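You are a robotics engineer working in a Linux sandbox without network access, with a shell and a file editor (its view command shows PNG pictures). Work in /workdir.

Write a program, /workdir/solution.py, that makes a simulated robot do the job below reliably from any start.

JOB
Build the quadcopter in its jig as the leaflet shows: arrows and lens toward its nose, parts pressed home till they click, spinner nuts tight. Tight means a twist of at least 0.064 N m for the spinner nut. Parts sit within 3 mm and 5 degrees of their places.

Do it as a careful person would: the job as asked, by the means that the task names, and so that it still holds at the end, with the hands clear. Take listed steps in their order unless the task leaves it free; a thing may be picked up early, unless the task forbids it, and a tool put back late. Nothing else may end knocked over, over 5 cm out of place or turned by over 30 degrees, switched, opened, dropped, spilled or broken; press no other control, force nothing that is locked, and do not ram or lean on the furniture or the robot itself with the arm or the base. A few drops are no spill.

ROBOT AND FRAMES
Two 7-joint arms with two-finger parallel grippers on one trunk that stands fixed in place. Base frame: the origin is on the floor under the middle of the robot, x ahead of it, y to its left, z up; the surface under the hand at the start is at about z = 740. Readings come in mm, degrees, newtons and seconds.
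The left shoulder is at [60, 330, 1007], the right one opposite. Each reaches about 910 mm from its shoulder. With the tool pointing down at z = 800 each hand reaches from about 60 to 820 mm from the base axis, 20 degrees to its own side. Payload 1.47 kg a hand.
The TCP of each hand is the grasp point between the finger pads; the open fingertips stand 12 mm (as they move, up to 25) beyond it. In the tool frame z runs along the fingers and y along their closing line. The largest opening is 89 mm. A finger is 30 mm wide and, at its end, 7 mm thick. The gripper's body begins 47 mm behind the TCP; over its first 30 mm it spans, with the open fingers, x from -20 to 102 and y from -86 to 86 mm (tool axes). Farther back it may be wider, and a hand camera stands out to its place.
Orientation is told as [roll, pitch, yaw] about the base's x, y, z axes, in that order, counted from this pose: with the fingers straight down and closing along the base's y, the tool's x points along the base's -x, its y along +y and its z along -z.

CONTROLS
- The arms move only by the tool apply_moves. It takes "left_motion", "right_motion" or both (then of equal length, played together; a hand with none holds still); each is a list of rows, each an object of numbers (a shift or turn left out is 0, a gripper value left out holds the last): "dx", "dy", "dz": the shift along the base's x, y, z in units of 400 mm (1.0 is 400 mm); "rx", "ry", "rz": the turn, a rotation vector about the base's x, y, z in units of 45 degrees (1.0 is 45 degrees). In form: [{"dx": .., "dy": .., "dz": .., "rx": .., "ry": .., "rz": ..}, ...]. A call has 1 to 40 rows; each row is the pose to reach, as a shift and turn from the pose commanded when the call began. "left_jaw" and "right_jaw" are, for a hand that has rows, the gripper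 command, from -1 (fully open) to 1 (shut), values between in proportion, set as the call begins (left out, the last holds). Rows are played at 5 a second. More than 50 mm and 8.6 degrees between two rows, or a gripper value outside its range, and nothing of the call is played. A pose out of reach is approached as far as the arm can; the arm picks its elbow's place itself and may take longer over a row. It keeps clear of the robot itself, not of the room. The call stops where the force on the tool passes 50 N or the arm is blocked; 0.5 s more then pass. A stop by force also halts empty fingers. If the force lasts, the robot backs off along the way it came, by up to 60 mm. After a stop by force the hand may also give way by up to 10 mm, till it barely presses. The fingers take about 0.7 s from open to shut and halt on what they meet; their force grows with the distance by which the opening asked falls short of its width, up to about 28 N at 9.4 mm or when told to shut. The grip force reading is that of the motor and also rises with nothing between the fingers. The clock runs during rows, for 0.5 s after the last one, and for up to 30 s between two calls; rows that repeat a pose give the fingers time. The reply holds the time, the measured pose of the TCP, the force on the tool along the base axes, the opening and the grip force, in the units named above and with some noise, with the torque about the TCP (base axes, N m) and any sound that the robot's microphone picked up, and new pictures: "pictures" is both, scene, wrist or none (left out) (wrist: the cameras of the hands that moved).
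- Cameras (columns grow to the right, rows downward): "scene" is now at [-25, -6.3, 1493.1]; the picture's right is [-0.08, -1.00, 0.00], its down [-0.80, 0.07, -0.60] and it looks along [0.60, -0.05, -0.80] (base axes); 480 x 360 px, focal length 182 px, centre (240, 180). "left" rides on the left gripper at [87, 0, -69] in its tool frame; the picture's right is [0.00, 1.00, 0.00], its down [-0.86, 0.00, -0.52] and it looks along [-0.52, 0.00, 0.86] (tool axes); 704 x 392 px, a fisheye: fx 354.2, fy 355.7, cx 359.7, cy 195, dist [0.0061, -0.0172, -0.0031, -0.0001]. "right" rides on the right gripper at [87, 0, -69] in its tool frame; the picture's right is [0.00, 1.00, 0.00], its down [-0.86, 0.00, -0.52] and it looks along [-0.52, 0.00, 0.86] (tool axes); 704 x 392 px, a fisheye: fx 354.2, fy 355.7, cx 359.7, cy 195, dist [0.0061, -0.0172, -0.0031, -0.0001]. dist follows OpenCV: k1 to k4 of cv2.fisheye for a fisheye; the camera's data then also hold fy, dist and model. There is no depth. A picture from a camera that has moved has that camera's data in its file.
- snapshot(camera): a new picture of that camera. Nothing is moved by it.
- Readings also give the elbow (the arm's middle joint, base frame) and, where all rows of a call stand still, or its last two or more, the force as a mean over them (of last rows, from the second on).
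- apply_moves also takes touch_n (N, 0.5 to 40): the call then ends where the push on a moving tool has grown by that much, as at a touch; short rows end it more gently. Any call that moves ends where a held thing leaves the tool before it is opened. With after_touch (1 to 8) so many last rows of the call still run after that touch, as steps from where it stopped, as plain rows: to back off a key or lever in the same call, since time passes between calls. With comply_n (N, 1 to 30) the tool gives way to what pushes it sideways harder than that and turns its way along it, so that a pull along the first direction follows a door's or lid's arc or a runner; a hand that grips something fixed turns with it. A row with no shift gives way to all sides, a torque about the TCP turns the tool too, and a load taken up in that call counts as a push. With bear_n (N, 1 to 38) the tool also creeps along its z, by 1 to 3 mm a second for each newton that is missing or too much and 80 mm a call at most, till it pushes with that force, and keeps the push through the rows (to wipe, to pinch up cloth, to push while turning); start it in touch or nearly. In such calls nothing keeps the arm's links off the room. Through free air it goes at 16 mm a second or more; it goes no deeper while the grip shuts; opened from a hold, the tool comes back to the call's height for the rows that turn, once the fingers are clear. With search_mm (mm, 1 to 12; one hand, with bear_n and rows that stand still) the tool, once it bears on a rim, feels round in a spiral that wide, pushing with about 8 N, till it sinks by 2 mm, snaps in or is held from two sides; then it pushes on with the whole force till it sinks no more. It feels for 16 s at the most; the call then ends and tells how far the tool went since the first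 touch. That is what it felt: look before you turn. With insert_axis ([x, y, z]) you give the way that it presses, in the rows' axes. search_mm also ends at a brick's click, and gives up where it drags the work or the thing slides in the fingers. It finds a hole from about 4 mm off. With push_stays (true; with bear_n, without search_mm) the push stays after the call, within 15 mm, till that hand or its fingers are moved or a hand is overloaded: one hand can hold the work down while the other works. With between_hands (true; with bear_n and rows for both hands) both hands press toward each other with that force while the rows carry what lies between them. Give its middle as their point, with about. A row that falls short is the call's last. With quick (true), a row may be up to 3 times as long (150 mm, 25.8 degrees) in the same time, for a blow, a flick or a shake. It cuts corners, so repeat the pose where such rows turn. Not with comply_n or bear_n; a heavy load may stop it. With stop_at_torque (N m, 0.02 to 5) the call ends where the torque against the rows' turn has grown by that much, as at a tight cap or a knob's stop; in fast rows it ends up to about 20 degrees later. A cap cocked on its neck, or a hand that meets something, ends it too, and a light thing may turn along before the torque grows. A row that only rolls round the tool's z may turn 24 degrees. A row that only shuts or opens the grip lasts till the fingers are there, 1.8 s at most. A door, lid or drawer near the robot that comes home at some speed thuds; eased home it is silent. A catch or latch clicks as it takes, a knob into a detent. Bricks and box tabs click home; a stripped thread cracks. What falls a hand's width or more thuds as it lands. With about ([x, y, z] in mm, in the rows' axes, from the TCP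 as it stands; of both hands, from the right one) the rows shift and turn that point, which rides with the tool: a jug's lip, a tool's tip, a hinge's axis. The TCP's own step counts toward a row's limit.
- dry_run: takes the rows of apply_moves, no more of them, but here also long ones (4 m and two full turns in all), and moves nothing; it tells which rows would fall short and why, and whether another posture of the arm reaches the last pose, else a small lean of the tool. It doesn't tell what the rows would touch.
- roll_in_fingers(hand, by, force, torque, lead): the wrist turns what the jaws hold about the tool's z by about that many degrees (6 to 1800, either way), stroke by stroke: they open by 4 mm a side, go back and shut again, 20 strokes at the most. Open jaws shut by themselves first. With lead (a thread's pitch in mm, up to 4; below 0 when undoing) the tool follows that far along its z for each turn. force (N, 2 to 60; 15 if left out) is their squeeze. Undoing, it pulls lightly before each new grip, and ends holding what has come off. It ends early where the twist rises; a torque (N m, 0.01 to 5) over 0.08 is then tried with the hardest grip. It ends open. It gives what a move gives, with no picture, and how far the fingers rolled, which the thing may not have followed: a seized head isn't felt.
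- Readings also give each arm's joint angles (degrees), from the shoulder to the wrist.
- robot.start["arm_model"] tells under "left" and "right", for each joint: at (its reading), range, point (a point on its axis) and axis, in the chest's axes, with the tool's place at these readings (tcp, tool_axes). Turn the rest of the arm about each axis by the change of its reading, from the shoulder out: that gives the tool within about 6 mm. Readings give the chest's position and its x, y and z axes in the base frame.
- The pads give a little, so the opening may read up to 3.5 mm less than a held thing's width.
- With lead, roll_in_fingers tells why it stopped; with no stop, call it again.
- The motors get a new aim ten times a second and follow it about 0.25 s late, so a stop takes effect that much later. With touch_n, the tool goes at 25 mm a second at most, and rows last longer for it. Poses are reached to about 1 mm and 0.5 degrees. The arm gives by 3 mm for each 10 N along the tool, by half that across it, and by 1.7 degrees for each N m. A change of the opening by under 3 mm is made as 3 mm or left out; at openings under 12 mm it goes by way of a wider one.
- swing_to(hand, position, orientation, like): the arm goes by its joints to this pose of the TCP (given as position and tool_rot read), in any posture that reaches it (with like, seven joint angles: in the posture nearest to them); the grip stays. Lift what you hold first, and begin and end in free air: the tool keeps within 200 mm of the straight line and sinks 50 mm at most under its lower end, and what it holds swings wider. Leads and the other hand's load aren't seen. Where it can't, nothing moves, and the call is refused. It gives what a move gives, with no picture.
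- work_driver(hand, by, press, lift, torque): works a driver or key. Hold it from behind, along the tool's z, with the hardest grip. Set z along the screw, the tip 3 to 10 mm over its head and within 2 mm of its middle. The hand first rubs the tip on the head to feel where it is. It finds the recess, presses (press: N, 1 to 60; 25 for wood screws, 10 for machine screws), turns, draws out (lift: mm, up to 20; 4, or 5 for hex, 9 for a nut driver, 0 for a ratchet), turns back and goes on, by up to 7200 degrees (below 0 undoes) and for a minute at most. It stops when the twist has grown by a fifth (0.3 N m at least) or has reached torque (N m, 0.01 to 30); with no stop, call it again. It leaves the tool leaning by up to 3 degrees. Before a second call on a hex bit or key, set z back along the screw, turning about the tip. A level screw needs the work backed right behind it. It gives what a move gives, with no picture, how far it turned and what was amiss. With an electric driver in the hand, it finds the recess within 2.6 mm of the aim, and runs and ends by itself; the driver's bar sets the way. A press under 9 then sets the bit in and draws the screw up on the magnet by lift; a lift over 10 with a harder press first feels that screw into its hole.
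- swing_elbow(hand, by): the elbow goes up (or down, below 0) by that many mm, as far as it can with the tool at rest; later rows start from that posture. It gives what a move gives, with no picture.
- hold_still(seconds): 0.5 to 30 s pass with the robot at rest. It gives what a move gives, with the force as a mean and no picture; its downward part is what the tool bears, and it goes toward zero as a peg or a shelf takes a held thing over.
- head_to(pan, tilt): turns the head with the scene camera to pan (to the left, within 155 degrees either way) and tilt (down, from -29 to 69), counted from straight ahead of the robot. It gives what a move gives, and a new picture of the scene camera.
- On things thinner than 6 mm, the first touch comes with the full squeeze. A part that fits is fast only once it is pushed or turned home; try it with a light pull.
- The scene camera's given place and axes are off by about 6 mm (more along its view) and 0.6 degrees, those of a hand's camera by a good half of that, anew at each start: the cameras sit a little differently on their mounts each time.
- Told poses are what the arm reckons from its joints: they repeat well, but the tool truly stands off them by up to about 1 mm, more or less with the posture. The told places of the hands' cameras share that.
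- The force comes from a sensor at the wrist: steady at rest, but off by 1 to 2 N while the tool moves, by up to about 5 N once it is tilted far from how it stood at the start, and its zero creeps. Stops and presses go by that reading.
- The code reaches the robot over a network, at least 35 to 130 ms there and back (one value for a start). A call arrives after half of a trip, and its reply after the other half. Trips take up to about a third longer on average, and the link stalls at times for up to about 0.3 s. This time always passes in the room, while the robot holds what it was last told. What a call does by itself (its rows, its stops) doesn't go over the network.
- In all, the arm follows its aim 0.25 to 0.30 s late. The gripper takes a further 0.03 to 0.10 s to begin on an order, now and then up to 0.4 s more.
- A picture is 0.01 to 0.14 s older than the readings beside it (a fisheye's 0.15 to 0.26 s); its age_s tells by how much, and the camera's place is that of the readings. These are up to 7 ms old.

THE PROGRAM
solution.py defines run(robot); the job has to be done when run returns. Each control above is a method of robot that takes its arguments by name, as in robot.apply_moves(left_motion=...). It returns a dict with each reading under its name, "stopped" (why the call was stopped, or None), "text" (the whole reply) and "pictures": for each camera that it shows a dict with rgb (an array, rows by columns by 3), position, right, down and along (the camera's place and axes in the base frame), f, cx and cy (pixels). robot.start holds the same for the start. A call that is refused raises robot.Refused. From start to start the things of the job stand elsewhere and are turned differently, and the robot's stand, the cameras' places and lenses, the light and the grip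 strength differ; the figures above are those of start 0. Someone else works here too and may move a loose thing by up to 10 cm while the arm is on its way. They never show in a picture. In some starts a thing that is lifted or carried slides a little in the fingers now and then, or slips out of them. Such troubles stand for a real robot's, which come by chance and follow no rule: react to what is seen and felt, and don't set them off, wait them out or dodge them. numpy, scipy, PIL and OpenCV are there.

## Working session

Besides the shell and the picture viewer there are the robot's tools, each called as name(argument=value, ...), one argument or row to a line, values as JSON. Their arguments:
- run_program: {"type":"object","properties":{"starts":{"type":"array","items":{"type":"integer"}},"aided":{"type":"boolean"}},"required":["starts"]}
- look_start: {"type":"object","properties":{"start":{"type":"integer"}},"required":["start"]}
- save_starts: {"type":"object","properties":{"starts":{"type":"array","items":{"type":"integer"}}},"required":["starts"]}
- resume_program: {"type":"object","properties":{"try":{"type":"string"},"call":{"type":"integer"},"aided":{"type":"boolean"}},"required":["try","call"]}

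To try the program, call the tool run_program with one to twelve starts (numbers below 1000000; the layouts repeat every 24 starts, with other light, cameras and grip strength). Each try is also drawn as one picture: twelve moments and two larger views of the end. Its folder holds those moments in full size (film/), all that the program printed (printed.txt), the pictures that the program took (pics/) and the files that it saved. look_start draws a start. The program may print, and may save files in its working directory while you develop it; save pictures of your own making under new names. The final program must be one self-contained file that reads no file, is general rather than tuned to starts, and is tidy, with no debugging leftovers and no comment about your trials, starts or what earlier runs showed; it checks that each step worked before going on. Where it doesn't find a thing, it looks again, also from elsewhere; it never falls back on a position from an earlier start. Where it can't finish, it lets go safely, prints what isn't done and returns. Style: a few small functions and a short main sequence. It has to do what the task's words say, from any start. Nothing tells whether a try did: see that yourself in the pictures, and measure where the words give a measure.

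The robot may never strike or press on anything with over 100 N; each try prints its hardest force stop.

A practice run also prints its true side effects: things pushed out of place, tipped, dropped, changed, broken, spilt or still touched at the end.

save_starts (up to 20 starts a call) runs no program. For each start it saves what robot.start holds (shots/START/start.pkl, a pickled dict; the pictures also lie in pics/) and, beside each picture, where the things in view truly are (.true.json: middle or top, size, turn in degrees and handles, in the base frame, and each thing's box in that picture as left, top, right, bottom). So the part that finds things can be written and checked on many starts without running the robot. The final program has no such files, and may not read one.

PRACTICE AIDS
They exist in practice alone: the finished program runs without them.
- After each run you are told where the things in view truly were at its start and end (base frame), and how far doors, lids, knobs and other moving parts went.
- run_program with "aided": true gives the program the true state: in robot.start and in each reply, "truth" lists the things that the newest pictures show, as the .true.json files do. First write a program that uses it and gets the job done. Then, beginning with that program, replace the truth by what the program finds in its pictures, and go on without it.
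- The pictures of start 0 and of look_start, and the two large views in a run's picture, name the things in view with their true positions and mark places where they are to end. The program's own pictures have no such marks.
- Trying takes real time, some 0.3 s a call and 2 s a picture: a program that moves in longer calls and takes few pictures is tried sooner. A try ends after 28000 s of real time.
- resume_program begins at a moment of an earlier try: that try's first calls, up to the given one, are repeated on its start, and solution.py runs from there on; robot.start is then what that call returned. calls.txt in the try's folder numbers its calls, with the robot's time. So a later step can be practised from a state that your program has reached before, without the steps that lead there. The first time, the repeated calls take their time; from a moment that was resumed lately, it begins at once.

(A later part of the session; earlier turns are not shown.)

```bash
cd /workdir; cat src/10_geometry.py src/20_shapes.py src/25_parts.py
```

```text
"""Builds the quadcopter in its jig, step by step as its leaflet shows.

Parts are found by fitting their shapes to the pictures of the hand cameras. Each one is picked up,
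set down and taken again until it is upright and within reach, then fitted, pressed home and checked.
Lengths are in mm and angles in degrees. A pose is a 4 x 4 matrix.
"""
import re
from collections import Counter, namedtuple
from contextlib import suppress
from copy import copy
from functools import cache, cached_property
from itertools import chain, pairwise, product

import cv2
import numpy as np
from scipy import ndimage
from scipy.spatial import ConvexHull, cKDTree
from scipy.spatial.transform import Rotation

TABLE = 740.0
UP = np.array([0.0, 0.0, 1.0])
LEVEL = np.eye(4)
NOTHING = np.zeros((0, 3))


# ---------------------------------------------------------------- poses

def dot(u, v):
    return (u * v).sum(-1, keepdims=True)


def unit(v):
    return v / (np.sqrt(dot(v, v)) + 1e-12)


def shift(x=0.0, y=0.0, z=0.0):
    pose = np.eye(4)
    pose[:3, 3] = x, y, z
    return pose


def turn(x=0.0, y=0.0, z=0.0):
    """The pose that turns by this rotation vector."""
    pose = np.eye(4)
    pose[:3, :3] = cv2.Rodrigues(np.radians([x, y, z]))[0]
    return pose


def raised(pose, by):
    return shift(z=by) @ pose


def inverse(pose):
    return np.linalg.inv(pose)


def carry(pose, points):
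    return np.asarray(points) @ pose[:3, :3].T + pose[:3, 3]


def turn_between(a, b):
    """The rotation vector, in base axes, that takes pose a to pose b."""
    return Rotation.from_matrix(b[:3, :3] @ a[:3, :3].T).as_rotvec(degrees=True)


def angle(u, v):
    return np.degrees(np.arccos(np.clip(unit(u) @ unit(v), -1, 1)))


def distance(a, b):
    return np.linalg.norm(a[:3, 3] - b[:3, 3])


def twist(a, b):
    return np.linalg.norm(turn_between(a, b))


def alike(poses, pose):
    """Which of the poses are turned within some 20 degrees of this one."""
    return (poses[:, :3, :3] * pose[:3, :3]).sum((1, 2)) > 2.88


def righted(pose):
    """Where something comes to rest that is let go at this pose: upright, unless it lies on its side or is upright already."""
    axis, tilt = unit(np.cross(pose[:3, 2], UP)), angle(pose[:3, 2], UP)
    return shift(*pose[:2, 3], TABLE) @ turn(*axis * tilt) @ shift(*-pose[:3, 3]) @ pose if 10 < tilt < 50 else pose


def lean(poses):
    """How far tools lean from pointing straight down."""
    return np.degrees(np.arccos(np.clip(-poses[..., 2, 2], -1, 1)))


def heading(v):
    return np.degrees(np.arctan2(v[1], v[0]))


DOWN = turn(y=180)


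def pose_of(position, orientation):
    pose = shift(*position)
    pose[:3, :3] = Rotation.from_euler("xyz", orientation, degrees=True).as_matrix()
    return pose @ DOWN


def orientation_of(pose):
    return Rotation.from_matrix((pose @ DOWN)[:3, :3]).as_euler("xyz", degrees=True)


# ---------------------------------------------------------------- shapes

def box(x, y, z):
    """The corners of a box. Each argument is a span, or a size that is centred on zero."""
    return np.array(list(product(*[(-s / 2, s / 2) if np.isscalar(s) else s for s in (x, y, z)])), float)


def lathe(*profile, x=0.0, y=0.0, sides=24):
    """The corners of a round body, from pairs of radius and height."""
    around = np.arange(sides) * 2 * np.pi / sides
    return np.array([(x + r * np.cos(a), y + r * np.sin(a), z) for r, z in profile for a in around])


def rod(radius, z0, z1, **where):
    return lathe((radius, z0), (radius, z1), **where)


def film(z):
    """The span of a mark that is painted on a face at this height."""
    return z - 0.2, z + 0.2


def along(a, b, pitch):
    n = max(1, round(np.linalg.norm(b - a) / pitch))
    return a + (b - a) * ((np.arange(n) + 0.5) / n)[:, None]


class Solid:
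    """A convex body of one colour. One without a colour only hides things and stands in the way."""

    def __init__(self, colour, corners):
        self.colour, self.hull = colour, ConvexHull(corners)
        self.corners = corners[self.hull.vertices]
        self.planes = np.unique(self.hull.equations.round(6), axis=0)
        self.middle = (corners.min(0) + corners.max(0)) / 2
        self.radius = np.linalg.norm(corners - self.middle, axis=1).max()
        self.painted = self.hull.volume < 0.21 * self.hull.area

    def edges(self, pitch):
        """Points along the edges, each with its tangent, the normals of its two faces and the way inward."""
        hull = self.hull
        for i, (corners, others) in enumerate(zip(hull.simplices, hull.neighbors)):
            for k, j in enumerate(others):
                n, m = hull.equations[i, :3], hull.equations[j, :3]
                if j > i and n @ m < 0.9999:
                    a, b = hull.points[np.delete(corners, k)]
                    if np.linalg.norm(b - a) > 0.5:
                        yield from ((p, unit(b - a), n, m, unit(self.middle - p)) for p in along(a, b, pitch))

    def skin(self, pitch):
        """Points spread evenly over the surface, each with its normal."""
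        a, b, c = self.hull.points[self.hull.simplices].transpose(1, 0, 2)
        area = np.cumsum(np.linalg.norm(np.cross(b - a, c - a), axis=1) / 2)
        k = np.arange(max(8, int(area[-1] / pitch ** 2))) + 0.5
        face = np.searchsorted(area, k / len(k) * area[-1])
        u, v = np.sqrt(k * 0.7549 % 1)[:, None], (k * 0.5698 % 1)[:, None]
        return np.stack([a[face] * (1 - u) + b[face] * u * (1 - v) + c[face] * u * v, self.hull.equations[face, :3]], 1)

    def hides(self, eye, points):
        """Which of the points lie behind or within this body, seen from the eye."""
        ray, to = points - eye, self.middle - eye
        hidden = (ray @ to) ** 2 > (to @ to - self.radius ** 2) * (ray * ray).sum(1)
        if hidden.any():
            rate = ray[hidden] @ self.planes[:, :3].T + 1e-9
            cut = -(self.planes[:, :3] @ eye + self.planes[:, 3] + 0.1) / rate
            hidden[hidden] = np.where(rate < 0, cut, 0).max(1) < np.where(rate > 0, np.minimum(cut, 1), 1).min(1)
        return hidden

    def depth(self, points):
        """How far within this body the points lie; below zero outside it."""
        return -(points @ self.planes[:, :3].T + self.planes[:, 3]).max(-1)


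class Shape:
    """A set of convex bodies, sampled to be compared with pictures and with the gripper."""

    def __init__(self, *bodies, pitch=1.5):
        self.solids = [Solid(*body) for body in bodies]
        self.corners = np.vstack([solid.corners for solid in self.solids])
        self.middle = (self.corners.min(0) + self.corners.max(0)) / 2
        self.radius = np.linalg.norm(self.corners - self.middle, axis=1).max()
        self.edges, self.edge_colours, self.painted = self.bare([np.array(list(s.edges(pitch))) for s in self.solids])
        self.skin, self.skin_colours, self.marks = self.bare([solid.skin(1.5 * pitch) for solid in self.solids])
        self.surface = np.vstack([self.edges[:, 0], self.skin[:, 0]])

    def bare(self, samples):
        """Those samples of the bodies that no other body covers, with their colours and whether they are paint."""
        owner = np.repeat(np.arange(len(samples)), [len(rows) for rows in samples])
        rows = np.concatenate(samples)
        bare = np.all([(owner == k) | (solid.depth(rows[:, 0]) < 0.01) for k, solid in enumerate(self.solids)], 0)
        colours = np.array([COLOURS.index(solid.colour) if solid.colour else -1 for solid in self.solids])
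        return rows[bare], colours[owner[bare]], np.array([solid.painted for solid in self.solids])[owner[bare]]

    def hides(self, eye, points):
        return np.any([solid.hides(eye, points) for solid in self.solids], 0)

    def outline(self, eye):
        """The edges that show from the eye: points, tangents, ways inward, colours, and whether the colour ends."""
        points, tangents, n, m, inward = self.edges.transpose(1, 0, 2)
        sight = unit(eye - points)
        a, b, sharp = dot(sight, n)[:, 0], dot(sight, m)[:, 0], dot(n, m) < 0.6
        shows = ((a * b < 0) | (sharp[:, 0] & (a > 0.15) & (b > 0.15))) & (self.edge_colours >= 0)
        shows[shows] = ~self.hides(eye, points[shows])
        tangents = np.where(sharp, tangents, unit(np.cross(n + m, sight)))
        return [rows[shows] for rows in (points, tangents, inward, self.edge_colours, (a * b < 0) | self.painted)]

    def faces(self, eye):
        """The points of the skin that show from the eye, their normals, colours, and whether they belong to a mark."""
        points, normals = self.skin.transpose(1, 0, 2)
        shows = (dot(unit(eye - points), normals)[:, 0] > 0.3) & (self.skin_colours >= 0)
        shows[shows] = ~self.hides(eye, points[shows])
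        return [rows[shows] for rows in (points, normals, self.skin_colours, self.marks)]


# ---------------------------------------------------------------- the kit

# Hue, its tolerance and the least saturation, in a picture that is balanced on the table's colour.
HUES = {"red": (3, 9, 0.22), "orange": (22, 8, 0.25), "yellow": (47, 12, 0.14), "green": (130, 20, 0.12),
        "teal": (187, 14, 0.1), "blue": (221, 14, 0.14), "purple": (258, 16, 0.1), "pink": (318, 24, 0.1),
        "wood": (30, 22, 0.05)}
COLOURS = [*HUES, "black", "grey", "white", "silver", "chrome", "ribbed", "bold", "glint", "dim", "streak", "any"]
QUARTERS = list(product((1, -1), (1, -1)))


def arrow(x, z, size=1.0):
    head = np.array([(x + size * a, size * b, c) for a, b in ((13, 0), (4.5, 7), (4.5, -7)) for c in film(z)])
    return ("white", head), ("white", box((x - 3.5 * size, x + 4.5 * size), 5.6 * size, film(z)))


def board(colour):
    holes = [("black", rod(2.1, *film(z), x=15.25 * i, y=15.25 * j, sides=10)) for i, j in QUARTERS for z in (0, 8)]
    return Shape((colour, box(39.7, 39.7, (0, 8))), *arrow(0.4, 8), *holes)


def propeller(colour, pitch):
    oval = lathe(*[(np.sin(a), np.cos(a)) for a in np.linspace(0.2, np.pi - 0.2, 9)], sides=8)[:, ::-1] * (21, 6.8, 0.9)
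    blades = [(colour, carry(turn(z=side) @ shift(24.2, 0, 4) @ turn(x=pitch), oval)) for side in (0, 180)]
    return Shape((colour, rod(6.5, 0, 8)), *[(None, rod(2.8, *film(z), sides=10)) for z in (0, 8)], *blades)


def frame_bodies():
    yield "grey", box(127, 50, (23, 28))
    for x, size, colour in ((50, (24, 24), "orange"), (-50, (27, 23), "grey")):
        yield colour, box((x - size[0] / 2, x + size[0] / 2), size[1], (27.5, 33))
        yield None, box((x - size[0] / 2 + 2, x + size[0] / 2 - 2), size[1] - 4, film(33))
    for i, j in QUARTERS:
        yield "grey", carry(shift(20 * i, 18 * j) @ turn(z=heading((46 * i, 56 * j))), box((0, 62), 13, (23, 27.8)))
        yield "orange" if i > 0 else "grey", rod(15.7, 23, 34, x=66 * i, y=74 * j)
        yield None, rod(12.3, *film(34), x=66 * i, y=74 * j)
        yield "red", rod(3.5, 27.5, 53.5, x=32 * i, y=20 * j, sides=12)
        yield None, rod(2, 53, 61, x=32 * i, y=20 * j, sides=6)
        yield None, rod(1.6, 27.5, 50.5, x=15.25 * i, y=15.25 * j, sides=6)


FRAME = Shape(*frame_bodies(), pitch=2.5)
JIG = Shape((None, box(176, 192, (0, 10))), pitch=3)
RACK = Shape(("wood", box(260, 80, (0, 6))), (None, rod(8.5, 5, 17, x=-109, y=-20, sides=12)),
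             *[(None, rod(r, 5, z, x=x, sides=8)) for x in (109, 59, 9, -41) for r, z in ((5.6, 16), (3, 21))],
             pitch=2.5)
STAND = Shape((None, box(70, 13, (0, 3.5))), *[(None, box((x - 4.5, x + 4.5), 43, (0, 10))) for x in (-34, 36)], pitch=2.5)
MOTOR = Shape(("blue", rod(11.9, 7.5, 18.1)), ("black", rod(11.7, 0, 6.7)), (None, rod(11.2, 6, 20)),
              ("silver", rod(2.3, 19.5, 36, sides=12)))
RECEIVER = Shape(("purple", box(21.6, 17.5, (0, 17.8))), ("white", box(4.5, 9, film(17.8))))
CAMERA = Shape(("white", box(18.8, 18.8, (0, 20.8))), ("black", carry(shift(z=12.5) @ turn(y=90), rod(6, 9, 17.5))))
DECK = Shape(("orange", box(134, 50, (0, 5))), *arrow(56, 5, 0.75),
             *[("black", rod(2.6, *film(z), x=12 + 32 * i, y=20 * j, sides=10)) for i, j in QUARTERS for z in (0, 5)],
             (None, box((-13, 50), 33, (4.5, 9.3))), (None, rod(13.7, 4.5, 9.4, x=-30, sides=12)),
             (None, rod(7, 4.5, 11, x=-55.5, sides=12)), pitch=2.5)
ANTENNA = Shape(("red", lathe((2.8, 40), (8, 44), (8, 56), (6, 58))), ("black", rod(2, 15.5, 41, sides=12)),
                ("yellow", rod(4.9, 0, 15.8)))
PUCK = Shape(("grey", rod(11, 0, 15.7)), ("wood", rod(7.2, *film(15.7))))
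BATTERY = Shape(("yellow", box(57.5, 27.6, (0, 21.6))),
                *[("black", box(x, 27.2, film(21.6))) for x in ((-28.5, -23.4), (23.4, 28.5))], pitch=2)
NUT = Shape(("ribbed", rod(7.8, 0, 11.5)), ("black", rod(2.5, *film(0), sides=10)),
            ("chrome", lathe(*[(7 * np.cos(a), 11.3 + 7.7 * np.sin(a)) for a in np.linspace(0, 1.35, 5)], sides=16)),
            pitch=1.2)
# For each zone on and round a nut, how much each look there speaks for it.
NUT_LOOKS = {"rim": dict(edge=1, lengthwise=-0.37), "seam": dict(edge=1, lengthwise=-0.5),
             "near": dict(chrome=-0.7, lengthwise=-0.3), "far": dict(streak=-0.55, bold=-0.27),
             "ribs": dict(lengthwise=0.75), "lit ribs": dict(chrome=0.3, dim=-0.45, bold=-0.3),
             "dome": dict(streak=-0.35), "lit dome": dict(chrome=0.55, glint=0.2, dim=-0.35, bold=-0.3),
             "base": dict(any=0.2, dim=-0.3), "hole": dict(any=-0.8, dim=0.7, streak=1.1),
             "underside": dict(dim=0.3, streak=-0.45)}

UPRIGHT, LYING, ON_SIDE, OVER = LEVEL, turn(y=90), turn(x=90), turn(y=180)
ONE_WAY, TWO_WAYS, ROUND = [LEVEL], [LEVEL, turn(z=180)], [turn(z=a) for a in range(0, 360, 10)]

# shape: the first body of it is the one to look for. twins: the turns that leave it the same.
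# pinches: the ways to grip it, each as the closing axis and the box between the pads.
# entry: how far above its seat it meets the seat's rim or pins. clicks: whether a catch holds it there.
# supplied: the ways in which it may be laid out, each as a tilt and the height of what it lies on.
# tilts: those in which it rests on the table, the most upright first. rocking: tilts and heights from which it falls upright.
Kind = namedtuple("Kind", "name shape twins pinches entry clicks supplied tilts rocking",
                  defaults=(True, [(UPRIGHT, 0)], [UPRIGHT, LYING, ON_SIDE, OVER], []))
BOARD_PINCHES = [("y", box(30, 39.7, (1, 7))), ("x", box(39.7, 30, (1, 7)))]
PROPELLER_PINCHES = [("y", box(0, 13, (1, 7))), ("z", box(9, 12, (0, 8))),
                     ("y", box((22, 26), 13, (2.3, 5.7))), ("z", box((26, 30), 8, (2, 6)))]
ON_RACK = [(UPRIGHT, 6), (UPRIGHT, 16), (ON_SIDE, 6), (UPRIGHT, 0)]
ROCKING = [(turn(y=a), 0) for a in (14, -14, 22, -22)]
TOPPLING = [(turn(x=a), 0.5) for a in (47, -47)]
KINDS = {kind.name: kind for kind in (
    Kind("motor", MOTOR, ROUND, [("y", box(0, 24, (1, 18))), ("z", box(2, 2, (0, 36)))], 6,
         supplied=[(LYING, 0)], tilts=[UPRIGHT, LYING], rocking=ROCKING),
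    Kind("speed controller", board("red"), ONE_WAY, BOARD_PINCHES, 19.5, clicks=False),
    Kind("flight controller", board("teal"), ONE_WAY, BOARD_PINCHES, 11.5),
    Kind("receiver", RECEIVER, TWO_WAYS,
         [("y", box(18, 17.5, (2, 16))), ("x", box(21.6, 14, (2, 16))), ("z", box(18, 14, (0, 17.8)))], 5),
    Kind("camera", CAMERA, ONE_WAY,
         [("y", box(16, 18.8, (2, 19))), ("z", box(16, 16, (0, 20.8))), ("x", box((-9.4, 17.5), 6, (9.5, 15.5)))], 5,
         tilts=[UPRIGHT, turn(y=-90), ON_SIDE, turn(x=-90), OVER]),
    Kind("deck", DECK, ONE_WAY, [("y", box(30, 50, (0.5, 4.5)))], 7.5,
         supplied=[(UPRIGHT, 10), (UPRIGHT, 0)], tilts=[UPRIGHT]),
    Kind("antenna", ANTENNA, ROUND,
         [("y", box(0, 16, (44, 56))), ("z", box(4, 4, (0, 58))), ("y", box(0, 9.8, (1, 15)))], 6,
         supplied=[(turn(y=86), 0)], tilts=[turn(y=86)]),
    Kind("puck", PUCK, ROUND, [("y", box(0, 22, (2, 14))), ("z", box(14, 14, (0, 15.7)))], 4.4,
         tilts=[UPRIGHT, LYING, OVER], rocking=ROCKING),
    Kind("battery", BATTERY, TWO_WAYS,
         [("y", box(40, 27.6, (2, 20))), ("x", box(57.5, 22, (2, 20))), ("z", box(40, 22, (0, 21.6)))], 4.3,
         tilts=[UPRIGHT, ON_SIDE, OVER]),
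    *[Kind(f"{colour} propeller", propeller(colour, pitch), TWO_WAYS, PROPELLER_PINCHES, 16, clicks=False,
           supplied=ON_RACK, tilts=[UPRIGHT, turn(x=6 * pitch)], rocking=TOPPLING)
      for colour, pitch in (("pink", -15), ("green", 15))],
    Kind("nut", NUT, ROUND, [("y", box(0, 15.6, (1, 11))), ("z", box(2, 2, (0, 19)))], 4.5, clicks=False,
         supplied=[(LYING, 0)], tilts=[UPRIGHT, LYING, OVER], rocking=ROCKING),
)}

# The steps of the leaflet: for each, its parts with their seats in the frame's axes, whose x points to the nose.
# The seat of a nut is the place where its thread takes.
ARM_ENDS = [(66 * i, 74 * j) for i, j in QUARTERS]
LEAFLET = [
    [("motor", shift(x, y, 28)) for x, y in ARM_ENDS],
    [("speed controller", shift(0, 0, 31))],
    [("flight controller", shift(0, 0, 39))],
    [("receiver", shift(-50, 0, 28))],
    [("camera", shift(50, 0, 28))],
    [("deck", shift(-12, 0, 53.5))],
    [("puck", shift(-42, 0, 58.5))],
    [("antenna", shift(-67.5, 0, 58.5))],
    [("battery", shift(6, 0, 58.5))],
    [("pink propeller" if x * y > 0 else "green propeller", shift(x, y, 48) @ turn(z=heading((x, y)) + 90))
     for x, y in ARM_ENDS],
    [("nut", shift(x, y, 59.5)) for x, y in ARM_ENDS],
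]
SEATS = list(chain(*LEAFLET))
```

```bash
cd /workdir; cat src/30_arm.py
```

```text
# ---------------------------------------------------------------- arms

SHOULDERS = {"left": np.array([60.0, 330.0, 1007.0]), "right": np.array([60.0, -330.0, 1007.0])}
UPPER_ARM, FOREARM, WRIST = (52.5, 293.0), (77.5, 342.5), (76.0, 246.8)
FULL_OPENING, STANDOFF = 89.0, 50
OUTWARD = turn(z=180) @ DOWN


class Setback(Exception):
    """A step did not work; the message says how."""


class NoWay(Setback):
    """A move was not begun, as things stand in its way."""


class Unseated(Setback):
    """A part that was put into its seat has not stayed there."""


class DeadEnd(Exception):
    """The work can't go on."""


def joint_angles(side, poses):
    """The joint angles for tool poses, with the elbow straight up, and how much reach is left over."""
    x, z, target = poses[..., :3, 0], poses[..., :3, 2], poses[..., :3, 3] - SHOULDERS[side]
    upper, lower = np.hypot(*UPPER_ARM), np.hypot(*FOREARM)
    forearm = unit(target)
    for _ in range(12):
        across = unit(forearm - dot(forearm, z) * z)
        wrist = target - WRIST[1] * z - WRIST[0] * across
        span = np.sqrt(dot(wrist, wrist))
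        pan, slope = np.arctan2(wrist[..., 1:2], wrist[..., :1]), np.arccos(wrist[..., 2:] / span)
        bends = [np.arccos(np.clip((a * a + span * span - b * b) / (2 * a * span), -1, 1))
                 for a, b in ((upper, lower), (lower, upper))]
        first, second = slope - bends[0] - np.arctan2(*UPPER_ARM), slope + bends[1] + np.arctan2(*FOREARM)
        forearm = np.concatenate([np.sin(second) * np.cos(pan), np.sin(second) * np.sin(pan), np.cos(second)], -1)
    level = np.concatenate([-np.sin(pan), np.cos(pan), 0 * pan], -1)
    hinge, hand = unit(np.cross(forearm, z)), -1 if side == "left" else 1
    swivel = np.arctan2(dot(np.cross(level, hinge), forearm), dot(level, hinge))
    roll = np.arctan2(dot(np.cross(across, x), z), dot(across, x))
    angles = [hand * pan, first, 0 * pan, second - first, hand * swivel, np.arccos(dot(forearm, z)), hand * roll]
    return np.degrees(np.concatenate(angles, -1)), upper + lower - span[..., 0]


def outreach(angles):
    """How far the housings of the elbow and the wrist stand out sideways beyond the shoulder."""
    pan, first, _, bend = np.radians(np.moveaxis(angles, -1, 0)[:4])
    elbow = UPPER_ARM[0] * np.cos(first) + UPPER_ARM[1] * np.sin(first)
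    wrist = elbow - FOREARM[0] * np.cos(first + bend) + FOREARM[1] * np.sin(first + bend)
    return np.maximum(145 - elbow * np.sin(pan), 115 - wrist * np.sin(pan))


def tool_pose(side, angles):
    """The tool pose for joint angles with the elbow straight up."""
    pan, first, _, bend, swivel, wrist, roll = angles * (np.array([-1, 1, 1, 1, -1, 1, -1]) if side == "left" else 1)
    elbow = shift(*SHOULDERS[side]) @ turn(z=pan) @ turn(y=first) @ shift(UPPER_ARM[0], 0, UPPER_ARM[1])
    forearm = elbow @ turn(y=bend) @ shift(-FOREARM[0], 0, FOREARM[1]) @ turn(z=swivel)
    return forearm @ turn(y=wrist) @ shift(-WRIST[0], 0, WRIST[1]) @ turn(z=roll + 180)


def facing(side, point, tilt, roll):
    """The tool pose at a point that leans this far away from the shoulder and is rolled this far."""
    return shift(*point) @ turn(z=heading(point - SHOULDERS[side])) @ turn(y=-tilt) @ turn(z=roll) @ OUTWARD


def steps(a, b, pace):
    """Poses on the straight way from a to b, a row apart."""
    way, spin = b[:3, 3] - a[:3, 3], turn_between(a, b)
    n = int(max(distance(a, b) / pace, twist(a, b) / 8)) + 1
    return [shift(*a[:3, 3] + way * k / n) @ turn(*spin * k / n) @ shift(*-a[:3, 3]) @ a for k in range(1, n + 1)]


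def fingertips(opening):
    """How far the fingertips stand beyond the TCP at this opening."""
    return np.sqrt(55 ** 2 - ((opening - 18) / 2) ** 2) - 29.7


def camera_pose(picture):
    pose = shift(*picture["position"])
    pose[:3, :3] = Rotation.from_matrix(np.column_stack([picture[axis] for axis in ("right", "down", "along")])).as_matrix()
    return pose


def gripper_boxes(opening, shut=None):
    """Spans in tool axes of the boxes that hold the fingers, as they shut to a width, their links, body and camera."""
    shut = opening if shut is None else shut
    tip, inner, pad = max(fingertips(opening), fingertips(shut)), shut / 2, opening / 2
    finger = [(15.3, inner, pad + 7, tip - 17, tip), (15.3, inner, pad + 12.5, tip - 62, tip - 17),
              (16, min(inner + 5, 15), pad + 31, -50, tip - 42), (8, 30, 0.73 * pad + 54, -68, -30)]
    pair = [((-x, x), sorted((side * y0, side * y1)), (z0, z1)) for x, y0, y1, z0, z1 in finger for side in (1, -1)]
    return pair + [((-30, 30), (-54, 54), (-80, -44)), ((-38, 38), (-54, 54), (-260, -80)),
                   ((-57, 0), (-25, 25), (-120, -80)), ((30, 109), (-18, 18), (-125, -60))]


class Hand:
    """One arm with its gripper and camera."""

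    def __init__(self, robot, side):
        self.robot, self.side = robot, side
        self.aim = self.mount = self.offset = LEVEL
        self.cast, self.load, self.clicked = None, None, False
        self.note(robot.start)
        self.lens = inverse(self.pose) @ camera_pose(robot.start["pictures"][side])
        self.home = shift(*SHOULDERS[side]) @ shift(290) @ OUTWARD

    def note(self, reply):
        read = lambda name: np.array(reply[f"{self.side}_{name}"])
        self.pose = self.offset @ pose_of(read("position"), read("tool_rot"))
        self.opening, self.force, self.twist = float(read("grip_width")), read("ft_force"), read("moment")[2]
        self.reply, self.stopped = reply, reply["stopped"]
        for sound in re.findall("snap|click|pop", str(reply.get("heard"))):
            self.clicked = sound != "pop"
        if self.stopped or distance(self.pose, self.aim) > 3 or twist(self.pose, self.aim) > 2:
            self.aim = self.pose

    @property
    def holding(self):
        return self.load is not None and self.opening > max(self.load - 3.5, 0.3)

    @property
    def dropped(self):
        return self.load is not None and not self.holding

    def insist(self):
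        if self.dropped:
            raise Setback("it slipped out of the fingers")
        if self.stopped:
            raise Setback(f"the {self.side} arm was stopped: {self.stopped}")

    def play(self, poses, opening=None, **options):
        """One call of apply_moves through these poses."""
        rows = [np.r_[(pose[:3, 3] - self.aim[:3, 3]) / 400, turn_between(self.aim, pose) / 45] for pose in poses]
        options[self.side + "_motion"] = [dict(zip(("dx", "dy", "dz", "rx", "ry", "rz"), row.tolist())) for row in rows]
        if opening is not None:
            options[self.side + "_jaw"] = float(np.clip(1 - 2 * opening / FULL_OPENING, -1, 1))
        try:
            reply = self.robot.apply_moves(**options)
        except self.robot.Refused as refusal:
            raise Setback(f"a move was refused: {refusal}") from refusal
        self.aim = poses[-1]
        self.note(reply)

    def move(self, *goals, pace=40, rest=0, **options):
        """Moves through free air, by straight ways between the goals."""
        poses = [pose for a, b in zip((self.aim, *goals), goals) for pose in steps(a, b, pace)] + [goals[-1]] * rest
        for first in range(0, len(poses), 40):
            self.play(poses[first:first + 40], **options)
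            self.insist()

    def swing(self, goal, angles=None):
        """Goes to the goal by the joints, into the posture with the elbow straight up."""
        angles = joint_angles(self.side, goal)[0] if angles is None else angles
        try:
            reply = self.robot.swing_to(hand=self.side, position=(goal - self.offset)[:3, 3].tolist(),
                                        orientation=orientation_of(goal).tolist(), like=angles.tolist())
        except self.robot.Refused:
            return self.move(goal)
        self.aim = goal
        self.note(reply)
        self.insist()

    def settle(self, goal):
        """Comes to rest at the goal, as exactly as the readings allow."""
        self.move(goal, pace=15, rest=2)
        for share in 0.9, 0.6, 0.5:
            miss = goal[:3, 3] - self.pose[:3, 3]
            if np.linalg.norm(miss) < 0.35:
                return
            self.move(shift(*share * miss) @ self.aim, rest=1)
        if distance(goal, self.pose) > 2.8:
            raise Setback(f"the {self.side} arm falls short of its aim")

    def grip(self, opening):
        self.load = None
        self.play([self.aim] * 3, opening=opening)

    def close_on(self, least, most):
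        """Shuts the fingers, and tells whether they hold something of about this width that gives way to them."""
        idle = self.force
        self.play([self.aim] * 5, opening=0)
        self.load = max(least, self.opening)
        return self.holding and self.opening < most + 2 and np.hypot(*(self.force - idle)[:2]) < 11

    def withdraw(self, opening=None):
        """Opens the fingers this far, and draws them back along their length."""
        if opening:
            self.grip(opening)
        self.move(self.aim @ shift(z=-STANDOFF), pace=15)

    def feel(self, way, force=4, pace=2):
        """Moves this way until the tool touches something, and tells whether it did."""
        self.play(steps(self.aim, shift(*way) @ self.aim, max(pace, np.linalg.norm(way) / 39)), touch_n=force)
        return bool(self.stopped)

    def press(self, forces, zero, **options):
        """Bears straight down, harder and harder until something clicks. Zero is the idle reading of the force."""
        bear = lambda force, **how: self.play([self.aim] * 8, insert_axis=[0, 0, -1], bear_n=max(1, force + zero), **how)
        for force in forces:
            if not self.clicked and not self.dropped:
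                bear(force, **options or dict(comply_n=2))
        # It eases off by degrees, as a sudden release would jerk the part out of its catch.
        for _ in range(4):
            if not self.dropped:
                bear(0.45 * (self.force[2] - zero), comply_n=1)
            if self.force[2] - zero < 3:
                break
        self.aim = self.pose

    def wring(self, end, opening, calls):
        """Turns what lies between the fingers by a quarter turn clockwise, in so many calls; returns the most twist felt."""
        rows = [end @ turn(z=a) for a in np.linspace(-90, 0, 9)]
        self.play(steps(self.aim, end, 15) + rows[::-2], opening=opening)
        idle, twists = self.twist, []
        for poses in np.array_split([rows[0]] * 3 + rows[1:], calls):
            self.play(poses, opening=0)
            self.insist()
            twists.append(self.twist - idle)
        return max(twists)

    def picture(self):
        self.play([self.aim] * 2, pictures="wrist")
        return self.reply["pictures"][self.side]

    def look(self):
        return View(self, self.picture(), self.opening)
```

```bash
cd /workdir; cat src/40_vision.py
```

```text
# ---------------------------------------------------------------- pictures

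EDGE_MAPS = len(COLOURS)
BEARINGS = 12
CHROMA = np.float32([[1, 0], [-0.5, 0.866], [-0.5, -0.866]])
WARM = np.float32([0.8, 0.6])


def ramp(value, low, high):
    return np.clip((value - low) / (high - low), 0, 1)


def blur(image, sigma):
    return cv2.GaussianBlur(image, (0, 0), sigma)


def disc(size):
    return cv2.getStructuringElement(cv2.MORPH_ELLIPSE, (size, size))


def tint_of(rgb):
    """Colour without brightness, as two values whose angle is the hue."""
    return rgb @ CHROMA / (rgb.sum(-1, keepdims=True) + 6)


def slopes(image):
    return [cv2.Sobel(image, cv2.CV_32F, *order, scale=1 / 8) for order in ((1, 0), (0, 1))]


def table_colour(rgb, cast):
    """For each pixel, the colour that the bare table has around it."""
    small = cv2.resize(rgb, None, fx=0.25, fy=0.25, interpolation=cv2.INTER_AREA)
    tint, steep = tint_of(small / cast), np.hypot(*slopes(np.log(small.sum(2) + 20)))
    plain = np.exp(-dot(tint, tint) / 0.05 ** 2 - (steep[..., None] / 0.06) ** 2) * (small.sum(2, keepdims=True) > 120)
    layers = np.dstack([small * plain, plain]).astype(np.float32)
    layers = blur(layers, 4) + 0.1 * blur(layers, 14) + 1e-3 * np.float32([*cast * np.median(small), 1])
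    return cv2.resize(layers[..., :3] / layers[..., 3:], rgb.shape[1::-1])


def colour_maps(rgb):
    """How well each pixel matches each of the colours; the picture is given as a multiple of the table's."""
    tint, level = tint_of(blur(rgb, 0.7) * 120), rgb.mean(2)
    saturation, hue = cv2.cartToPolar(tint[..., 0], tint[..., 1], angleInDegrees=True)
    for middle, tolerance, least in HUES.values():
        match = ramp(abs((hue - middle + 180) % 360 - 180), 1.6 * tolerance, 0.6 * tolerance)
        yield match * ramp(saturation, 0.5 * least, 1.2 * least) * ramp(level, 0.08, 0.2)
    cool = -tint @ WARM
    neutral = ramp(saturation, 0.24, 0.16) * ramp(abs(tint @ (WARM[::-1] * (1, -1))), 0.07, 0.035)
    yield ramp(level, 0.55, 0.35) * ramp(saturation * level, 0.11, 0.06)
    yield neutral * ramp(cool, 0.01, 0.06)
    yield neutral * ramp(cool + 0.12 * np.maximum(level - 1, 0), 0, 0.05) * ramp(level, 0.4, 0.55)
    yield neutral * ramp(cool + 0.08 * abs(level - 0.9), 0, 0.04) * ramp(level, 0.3, 0.5)
    yield from [neutral * ramp(cool + 0.1 * np.maximum(level - 1, 0), 0.003, 0.035) * ramp(level, 0.3, 0.5)] * 2
    yield np.maximum(ramp(saturation, 0.14, 0.24), ramp(level, 0.35, 0.2))
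    yield blur(cv2.dilate(ramp(level - blur(level, 3), 0.12, 0.25) * ramp(level, 1.05, 1.25), disc(11)), 1.5)
    yield ramp(level, 0.9, 0.6)
    yield ramp(abs(level - blur(level, 1.5)) / (level + 1e-3), 0.02, 0.1)
    yield np.ones_like(level)


def edge_maps(rgb):
    """How strong an edge each pixel has, for each bearing of its normal."""
    gx, gy = slopes(np.dstack([np.log(rgb.mean(2) + 15), 2.5 * tint_of(blur(rgb, 0.7) + 8)]))
    xx, xy, yy = (blur(dot(a, b)[..., 0], 0.8) for a, b in ((gx, gx), (gx, gy), (gy, gy)))
    for a in np.arange(BEARINGS) * 2 * np.pi / BEARINGS:
        energy = np.maximum((xx - yy) * float(np.cos(a)) + 2 * xy * float(np.sin(a)) - 0.5 * (xx + yy), 0) * 2
        yield np.sqrt(energy) / (np.sqrt(xx + yy) + 0.035)


class View:
    """A picture of a hand camera, with the means to compare it with shapes."""

    def __init__(self, hand, picture, opening):
        self.hand, self.picture, self.opening = hand, picture, opening
        self.told = camera_pose(picture)
        self.size = np.array(picture["rgb"].shape[1::-1])
        self.rgb = blur(picture["rgb"].astype(np.float32), 0.65)
        self.clear = np.zeros(self.size[::-1], np.uint8)
        cv2.circle(self.clear, (int(picture["cx"]), int(picture["cy"])), 345, 1, -1)
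        self.clear[[0, -1]] = self.clear[:, [0, -1]] = 0
        fingers = [box(*spans) for spans in gripper_boxes(opening)[:8]]
        self.clear = self.masked([(hand.offset @ self.told @ inverse(hand.lens), corners) for corners in fingers])

    @property
    def camera(self):
        return self.hand.offset @ self.told @ self.hand.mount

    @cached_property
    def maps(self):
        layers = chain(colour_maps(self.rgb / table_colour(self.rgb, self.hand.cast)), edge_maps(self.rgb))
        return np.array([(255 * layer).astype(np.uint8) for layer in layers]) * self.clear

    @cached_property
    def plain(self):
        """The pixels that are smooth and of the table's colour."""
        tint = tint_of(blur(self.rgb, 1.2) / self.hand.cast)
        return (dot(tint, tint)[..., 0] < 0.09 ** 2) & (tint @ WARM > -0.035) & (self.maps[EDGE_MAPS:].max(0) < 110)

    def masked(self, bodies):
        """The mask of usable pixels, less those that show these bodies, each given as a pose and its corners."""
        mask = self.clear.copy()
        for pose, corners in bodies:
            cv2.fillConvexPoly(mask, cv2.convexHull(self.pixels(pose, corners).round().astype(np.int32)), 0)
        return np.minimum(self.clear, cv2.erode(mask | (1 - self.clear), np.ones((5, 5), np.uint8)))

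    def without(self, things):
        """This view, blind where it shows one of the things."""
        view = copy(self)
        view.clear = self.masked([(thing.pose, solid.corners) for thing in things for solid in thing.shape.solids])
        view.maps, view.plain = self.maps, self.plain
        return view

    def bare(self):
        """The pixels that belong to a wide stretch of bare table."""
        stretches = ndimage.label(cv2.erode(self.plain * self.clear, disc(9)))[0]
        wide = (np.bincount(stretches.ravel())[stretches] > 6000) & (stretches > 0)
        return cv2.dilate(wide.astype(np.uint8), disc(11)) * self.clear

    def pixels(self, pose, points):
        """Where the points of a thing at this pose lie in the picture."""
        lens = self.picture
        x, y, z = np.moveaxis(carry(inverse(self.camera) @ pose, points), -1, 0)
        off = np.hypot(x, y) + 1e-9
        a = np.minimum(np.arctan2(off, z), 1.4)
        scale = a * np.polyval([*lens["dist"][::-1], 1], a * a) / off
        return np.stack([lens["cx"] + lens["f"] * scale * x, lens["cy"] + lens["fy"] * scale * y], -1)

    def eye(self, pose):
        return (inverse(pose) @ self.camera)[:3, 3]

    def range_to(self, points):
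        return np.linalg.norm(points - self.camera[:3, 3], axis=-1)

    def cells(self, pixels):
        return tuple(np.clip(pixels[..., k] + 0.5, 0, self.size[k] - 1).astype(np.int32) for k in (1, 0))

    def sample(self, mask, pixels):
        return mask[self.cells(pixels)]

    def read(self, maps, pixels):
        """The values of these maps at these pixels, from 0 to 1; zero where the view is blind."""
        cells = self.cells(pixels)
        return self.maps[(maps, *cells)] * self.clear[cells] / 255

    def shows(self, pose, points):
        return self.sample(self.clear, self.pixels(pose, points)) > 0

    def outline(self, shape, pose):
        """The edges to expect: points, pixels, outward normals, colours, and whether the colour ends there."""
        rows = shape.outline(self.eye(pose))
        shown = self.shows(pose, rows[0])
        points, tangents, inward, colours, ends = (column[shown] for column in rows)
        pixels = self.pixels(pose, points)
        normals = unit(self.pixels(pose, points + 0.1 * tangents) - pixels)[:, ::-1] * (1, -1)
        normals *= np.where(dot(normals, self.pixels(pose, points + 0.1 * inward) - pixels) > 0, -1, 1)
        return points, pixels, normals, colours, ends

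    def template(self, shape, pose):
        """What to expect of a shape here: pixels, the map to read at each and its weight; and the share that shows."""
        outline, faces = self.outline(shape, pose)[1:], shape.faces(self.eye(pose))
        shown = self.shows(pose, faces[0])
        if shown.sum() < 5 or outline[-1].sum() < 5:
            return np.zeros((0, 2)), np.zeros(0, int), np.zeros(0), 0
        terms = (self.mirror_terms if shape is NUT else self.paint_terms)(shape, pose, outline, [rows[shown] for rows in faces])
        rows = [(at[weights != 0], np.broadcast_to(maps, len(at))[weights != 0], weights[weights != 0]) for at, maps, weights in terms]
        return *(np.concatenate(column) for column in zip(*rows)), shown.mean()

    def paint_terms(self, shape, pose, outline, faces):
        """What speaks for a painted thing: its edges, each of its colours, and marks that stand out from the ground colour."""
        (rim, outward, colours, ends), (points, _, paint, marks) = outline, faces
        skin, ground = self.pixels(pose, points), COLOURS.index(shape.solids[0].colour)
        evenly = lambda shares: shares / max(shares.sum(), 2)
        yield rim, edge_map(outward), 0.5 * evenly(1 + ends)
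        yield rim + 3.5 * outward, colours, -0.3 * evenly(ends)
        yield skin, paint, 0.5 * evenly(np.bincount(paint)[paint] ** -0.5)
        for colour in set(paint[marks]) if ground in paint else []:
            yield skin, ground, 0.2 * evenly(paint == ground) - 0.2 * evenly(marks & (paint == colour))

    def mirror_terms(self, _, pose, outline, faces):
        """What speaks for a polished nut, whose looks depend on whether a spot mirrors the ceiling or the table."""
        (rim, outward, _, ends), (points, normals, paint, hole) = outline, faces
        skin, sight = self.pixels(pose, points), unit(self.eye(pose) - points)
        rise, seen = (2 * dot(sight, normals) * normals - sight) @ pose[2, :3], dot(sight, normals)[:, 0]
        dome, flat, lit = paint == COLOURS.index("chrome"), normals[:, 2] < -0.5, ramp(rise, 0.1, 0.8)
        step = outward * self.picture["f"] / self.range_to(pose[:3, 3])
        zones = {name: (rim + far * step, which / ends.sum())
                 for name, far, which in (("rim", 0, ends), ("seam", 0, ~ends), ("near", 2, ends), ("far", 6, ends))}
        for name, which in (("ribs", ~dome & ~flat), ("lit ribs", ~dome * ~flat * lit), ("dome", dome), ("lit dome", dome * lit),
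                            ("base", flat & ~hole), ("hole", hole), ("underside", ~hole * ramp(rise, 0, -0.4))):
            zones[name] = skin, seen * which / np.sqrt(seen.sum() * (seen @ which) + 1e-6)
        axis = np.diff(self.pixels(pose, [(0, 0, 0), (0, 0, 1)]), axis=0)
        edges = {"edge": edge_map(outward), "lengthwise": edge_map(axis[:, ::-1] * (1, -1))}
        for name, (pixels, shares) in zones.items():
            for look, weight in NUT_LOOKS[name].items():
                yield pixels, edges[look] if look in edges else COLOURS.index(look), weight * shares

    def edges(self, shape, pose, reach):
        """For points of the outline, the likeliest edge within reach: points, pixels found, normals and weights."""
        points, pixels, normals, colours, ends = self.outline(shape, pose)
        if len(points) < 8:
            return points, pixels, normals, np.zeros(len(points))
        offsets = np.arange(-2 * reach - 2, 2 * reach + 2.1, 0.5)
        line = pixels[:, None] + normals[:, None] * offsets[:, None]
        strip = sum(cv2.remap(self.rgb, np.float32(line + normals[:, None, ::-1] * (side, -side)), None,
                              cv2.INTER_CUBIC, borderMode=cv2.BORDER_REPLICATE) for side in (-1.3, 0, 1.3)) / 3
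        step = np.linalg.norm((strip[:, 2:] - strip[:, :-2]) @ np.c_[np.full(3, 0.33), 0.8 * CHROMA], axis=2)
        step /= strip.mean((1, 2))[:, None] + 15
        before, here, after, line, offsets = step[:, :-2], step[:, 1:-1], step[:, 2:], line[:, 2:-2], offsets[2:-2]
        inner, outer = (self.read(colours[:, None], line + side * normals[:, None]) for side in (-2.2, 2.2))
        merit = (here >= before) * (here > after) * here / (here + 0.05) * (0.25 + 0.75 * inner)
        merit *= np.where(ends[:, None], 1 - 0.6 * outer, 0.2 + 0.5 * outer) * self.sample(self.clear, line)
        best = np.arange(len(points)), (merit * np.exp(-(offsets / reach) ** 2 / 2)).argmax(1)
        finer = 0.25 * np.clip((before - after) / (before - 2 * here + after - 1e-6), -1, 1)[best]
        spacing = min(1, 150 / self.range_to(carry(pose, shape.middle)))
        return points, line[best] + normals * finer[:, None], normals, merit[best] * spacing


def edge_map(normals):
    return EDGE_MAPS + np.round(np.arctan2(normals[:, 1], normals[:, 0]) * BEARINGS / np.pi).astype(int) % BEARINGS


def nearest(views, point, count=3):
    """The views that show this point best."""
    merit = lambda view: view.shows(LEVEL, point + box(20, 20, 10)).mean() / view.range_to(point)
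    return [view for view in sorted(views, key=merit, reverse=True)[:count] if merit(view)]


# ---------------------------------------------------------------- fitting shapes to pictures

ON_TABLE = (6, 6, 1e-3, 1e-3, 1e-3, 12)
ANYHOW = (6, 6, 3, 6, 6, 12)


def likeness(views, shape, pose, offsets=np.zeros((1, 3))):
    """How well the views agree with the shape at this pose, for each offset of it: about 0 to 1."""
    middle = carry(pose, shape.middle)
    total, weight, closest = np.zeros(len(offsets)), 0, min([view.range_to(middle) for view in views], default=1)
    for view in views:
        pixels, layers, weights, share = view.template(shape, pose)
        share *= (closest / view.range_to(middle)) ** 2
        moved = view.pixels(LEVEL, middle + offsets) - view.pixels(LEVEL, middle)
        total += share * (view.read(layers, pixels + moved[:, None]) @ weights)
        weight += share
    return total / max(weight, 0.3)


def scan(views, shape, poses, reach, axes=np.eye(3)[:2]):
    """For each pose, the best place for the shape within reach along two axes: (likeness, pose), best first."""
    line = np.linspace(-reach, reach, 2 * int(min(8, np.ceil(reach / 1.2))) + 1)
    offsets = np.array(list(product(line, line))) @ axes
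    scores = [likeness(views, shape, pose, offsets) for pose in poses]
    return ranked((score.max(), shift(*offsets[score.argmax()]) @ pose) for score, pose in zip(scores, poses))


def ranked(fits):
    return sorted(fits, key=lambda fit: -fit[0])


def adjust(views, shape, place, spread, reaches=(4, 2.5, 1.5, 1, 1), starts=None):
    """The values for which place(values) best lays the shape's outline on edges; each stays within about its spread."""
    spread = np.array(spread, float)
    values = np.zeros(len(spread))
    for reach in reaches:
        found = [view.edges(shape, pose, reach) for view, pose in zip(views, starts or [place(values)] * len(views))]
        starts, weights = None, np.concatenate([rows[3] for rows in found])

        def misses(trial):
            pose = place(trial)
            return np.concatenate([dot(view.pixels(pose, points) - pixels, normals)[:, 0]
                                   for view, (points, pixels, normals, _) in zip(views, found)])

        miss = misses(values)
        slope = np.column_stack([(misses(values + 1e-3 * step) - miss) / 1e-3 for step in np.diag(spread)])
        change = np.zeros(len(spread))
        for width in (4 * reach, reach, 0.6 * reach, 0.6 * reach):
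            trust = weights / (1 + ((miss + slope @ change) / width) ** 2) / max(1, reach) ** 2
            change = -np.linalg.solve(slope.T * trust @ slope + np.eye(len(spread)), slope.T * trust @ miss + values / spread)
        values = values + change * spread
    return values


def nudge(pose, pivot, values, axes=LEVEL):
    """The pose shifted by the first three values and turned about a point of its own by the last three, in these axes."""
    about, basis = carry(pose, pivot), axes[:3, :3]
    return shift(*about + basis @ values[:3]) @ turn(*basis @ values[3:6]) @ shift(*-about) @ pose


def refine(views, shape, pose, spread=ON_TABLE, axes=LEVEL):
    place = lambda values: nudge(pose, shape.middle, values, axes)
    return place(adjust(views, shape, place, spread))


def climb(views, shape, pose):
    """The pose after tilting and lifting it, by ever smaller steps, wherever that makes it agree better."""
    ways = np.diag([0, 0, 0.3, 1, 1, 1])[1:]
    for size in (24, 16, 12, 8, 5):
        pose = scan(views, shape, [nudge(pose, shape.middle, size * way) for way in (*ways, *-ways[1:])], size / 3)[0][1]
    return pose


def best_fit(views, shape, poses, reach, spread=ON_TABLE, leaning=False):
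    """The pose near one of these that agrees best with the views, as (likeness, pose). It may lean if need be."""
    fits = []
    for _, rough in scan(views, shape, poses, reach)[:3] if views else []:
        near = scan(views, shape, [nudge(rough, shape.middle, (0, 0, 0, 0, 0, a)) for a in (-4, 0, 4)], 2.4)[0][1]
        fits.append((0, refine(views, shape, near, spread)))
        if leaning:
            fits.append((0.04, refine(views, shape, climb(views, shape, rough), ANYHOW)))
    return ranked([(likeness(views, shape, pose)[0] - doubt, pose) for doubt, pose in fits] + [(0, poses[0])])[0]
```

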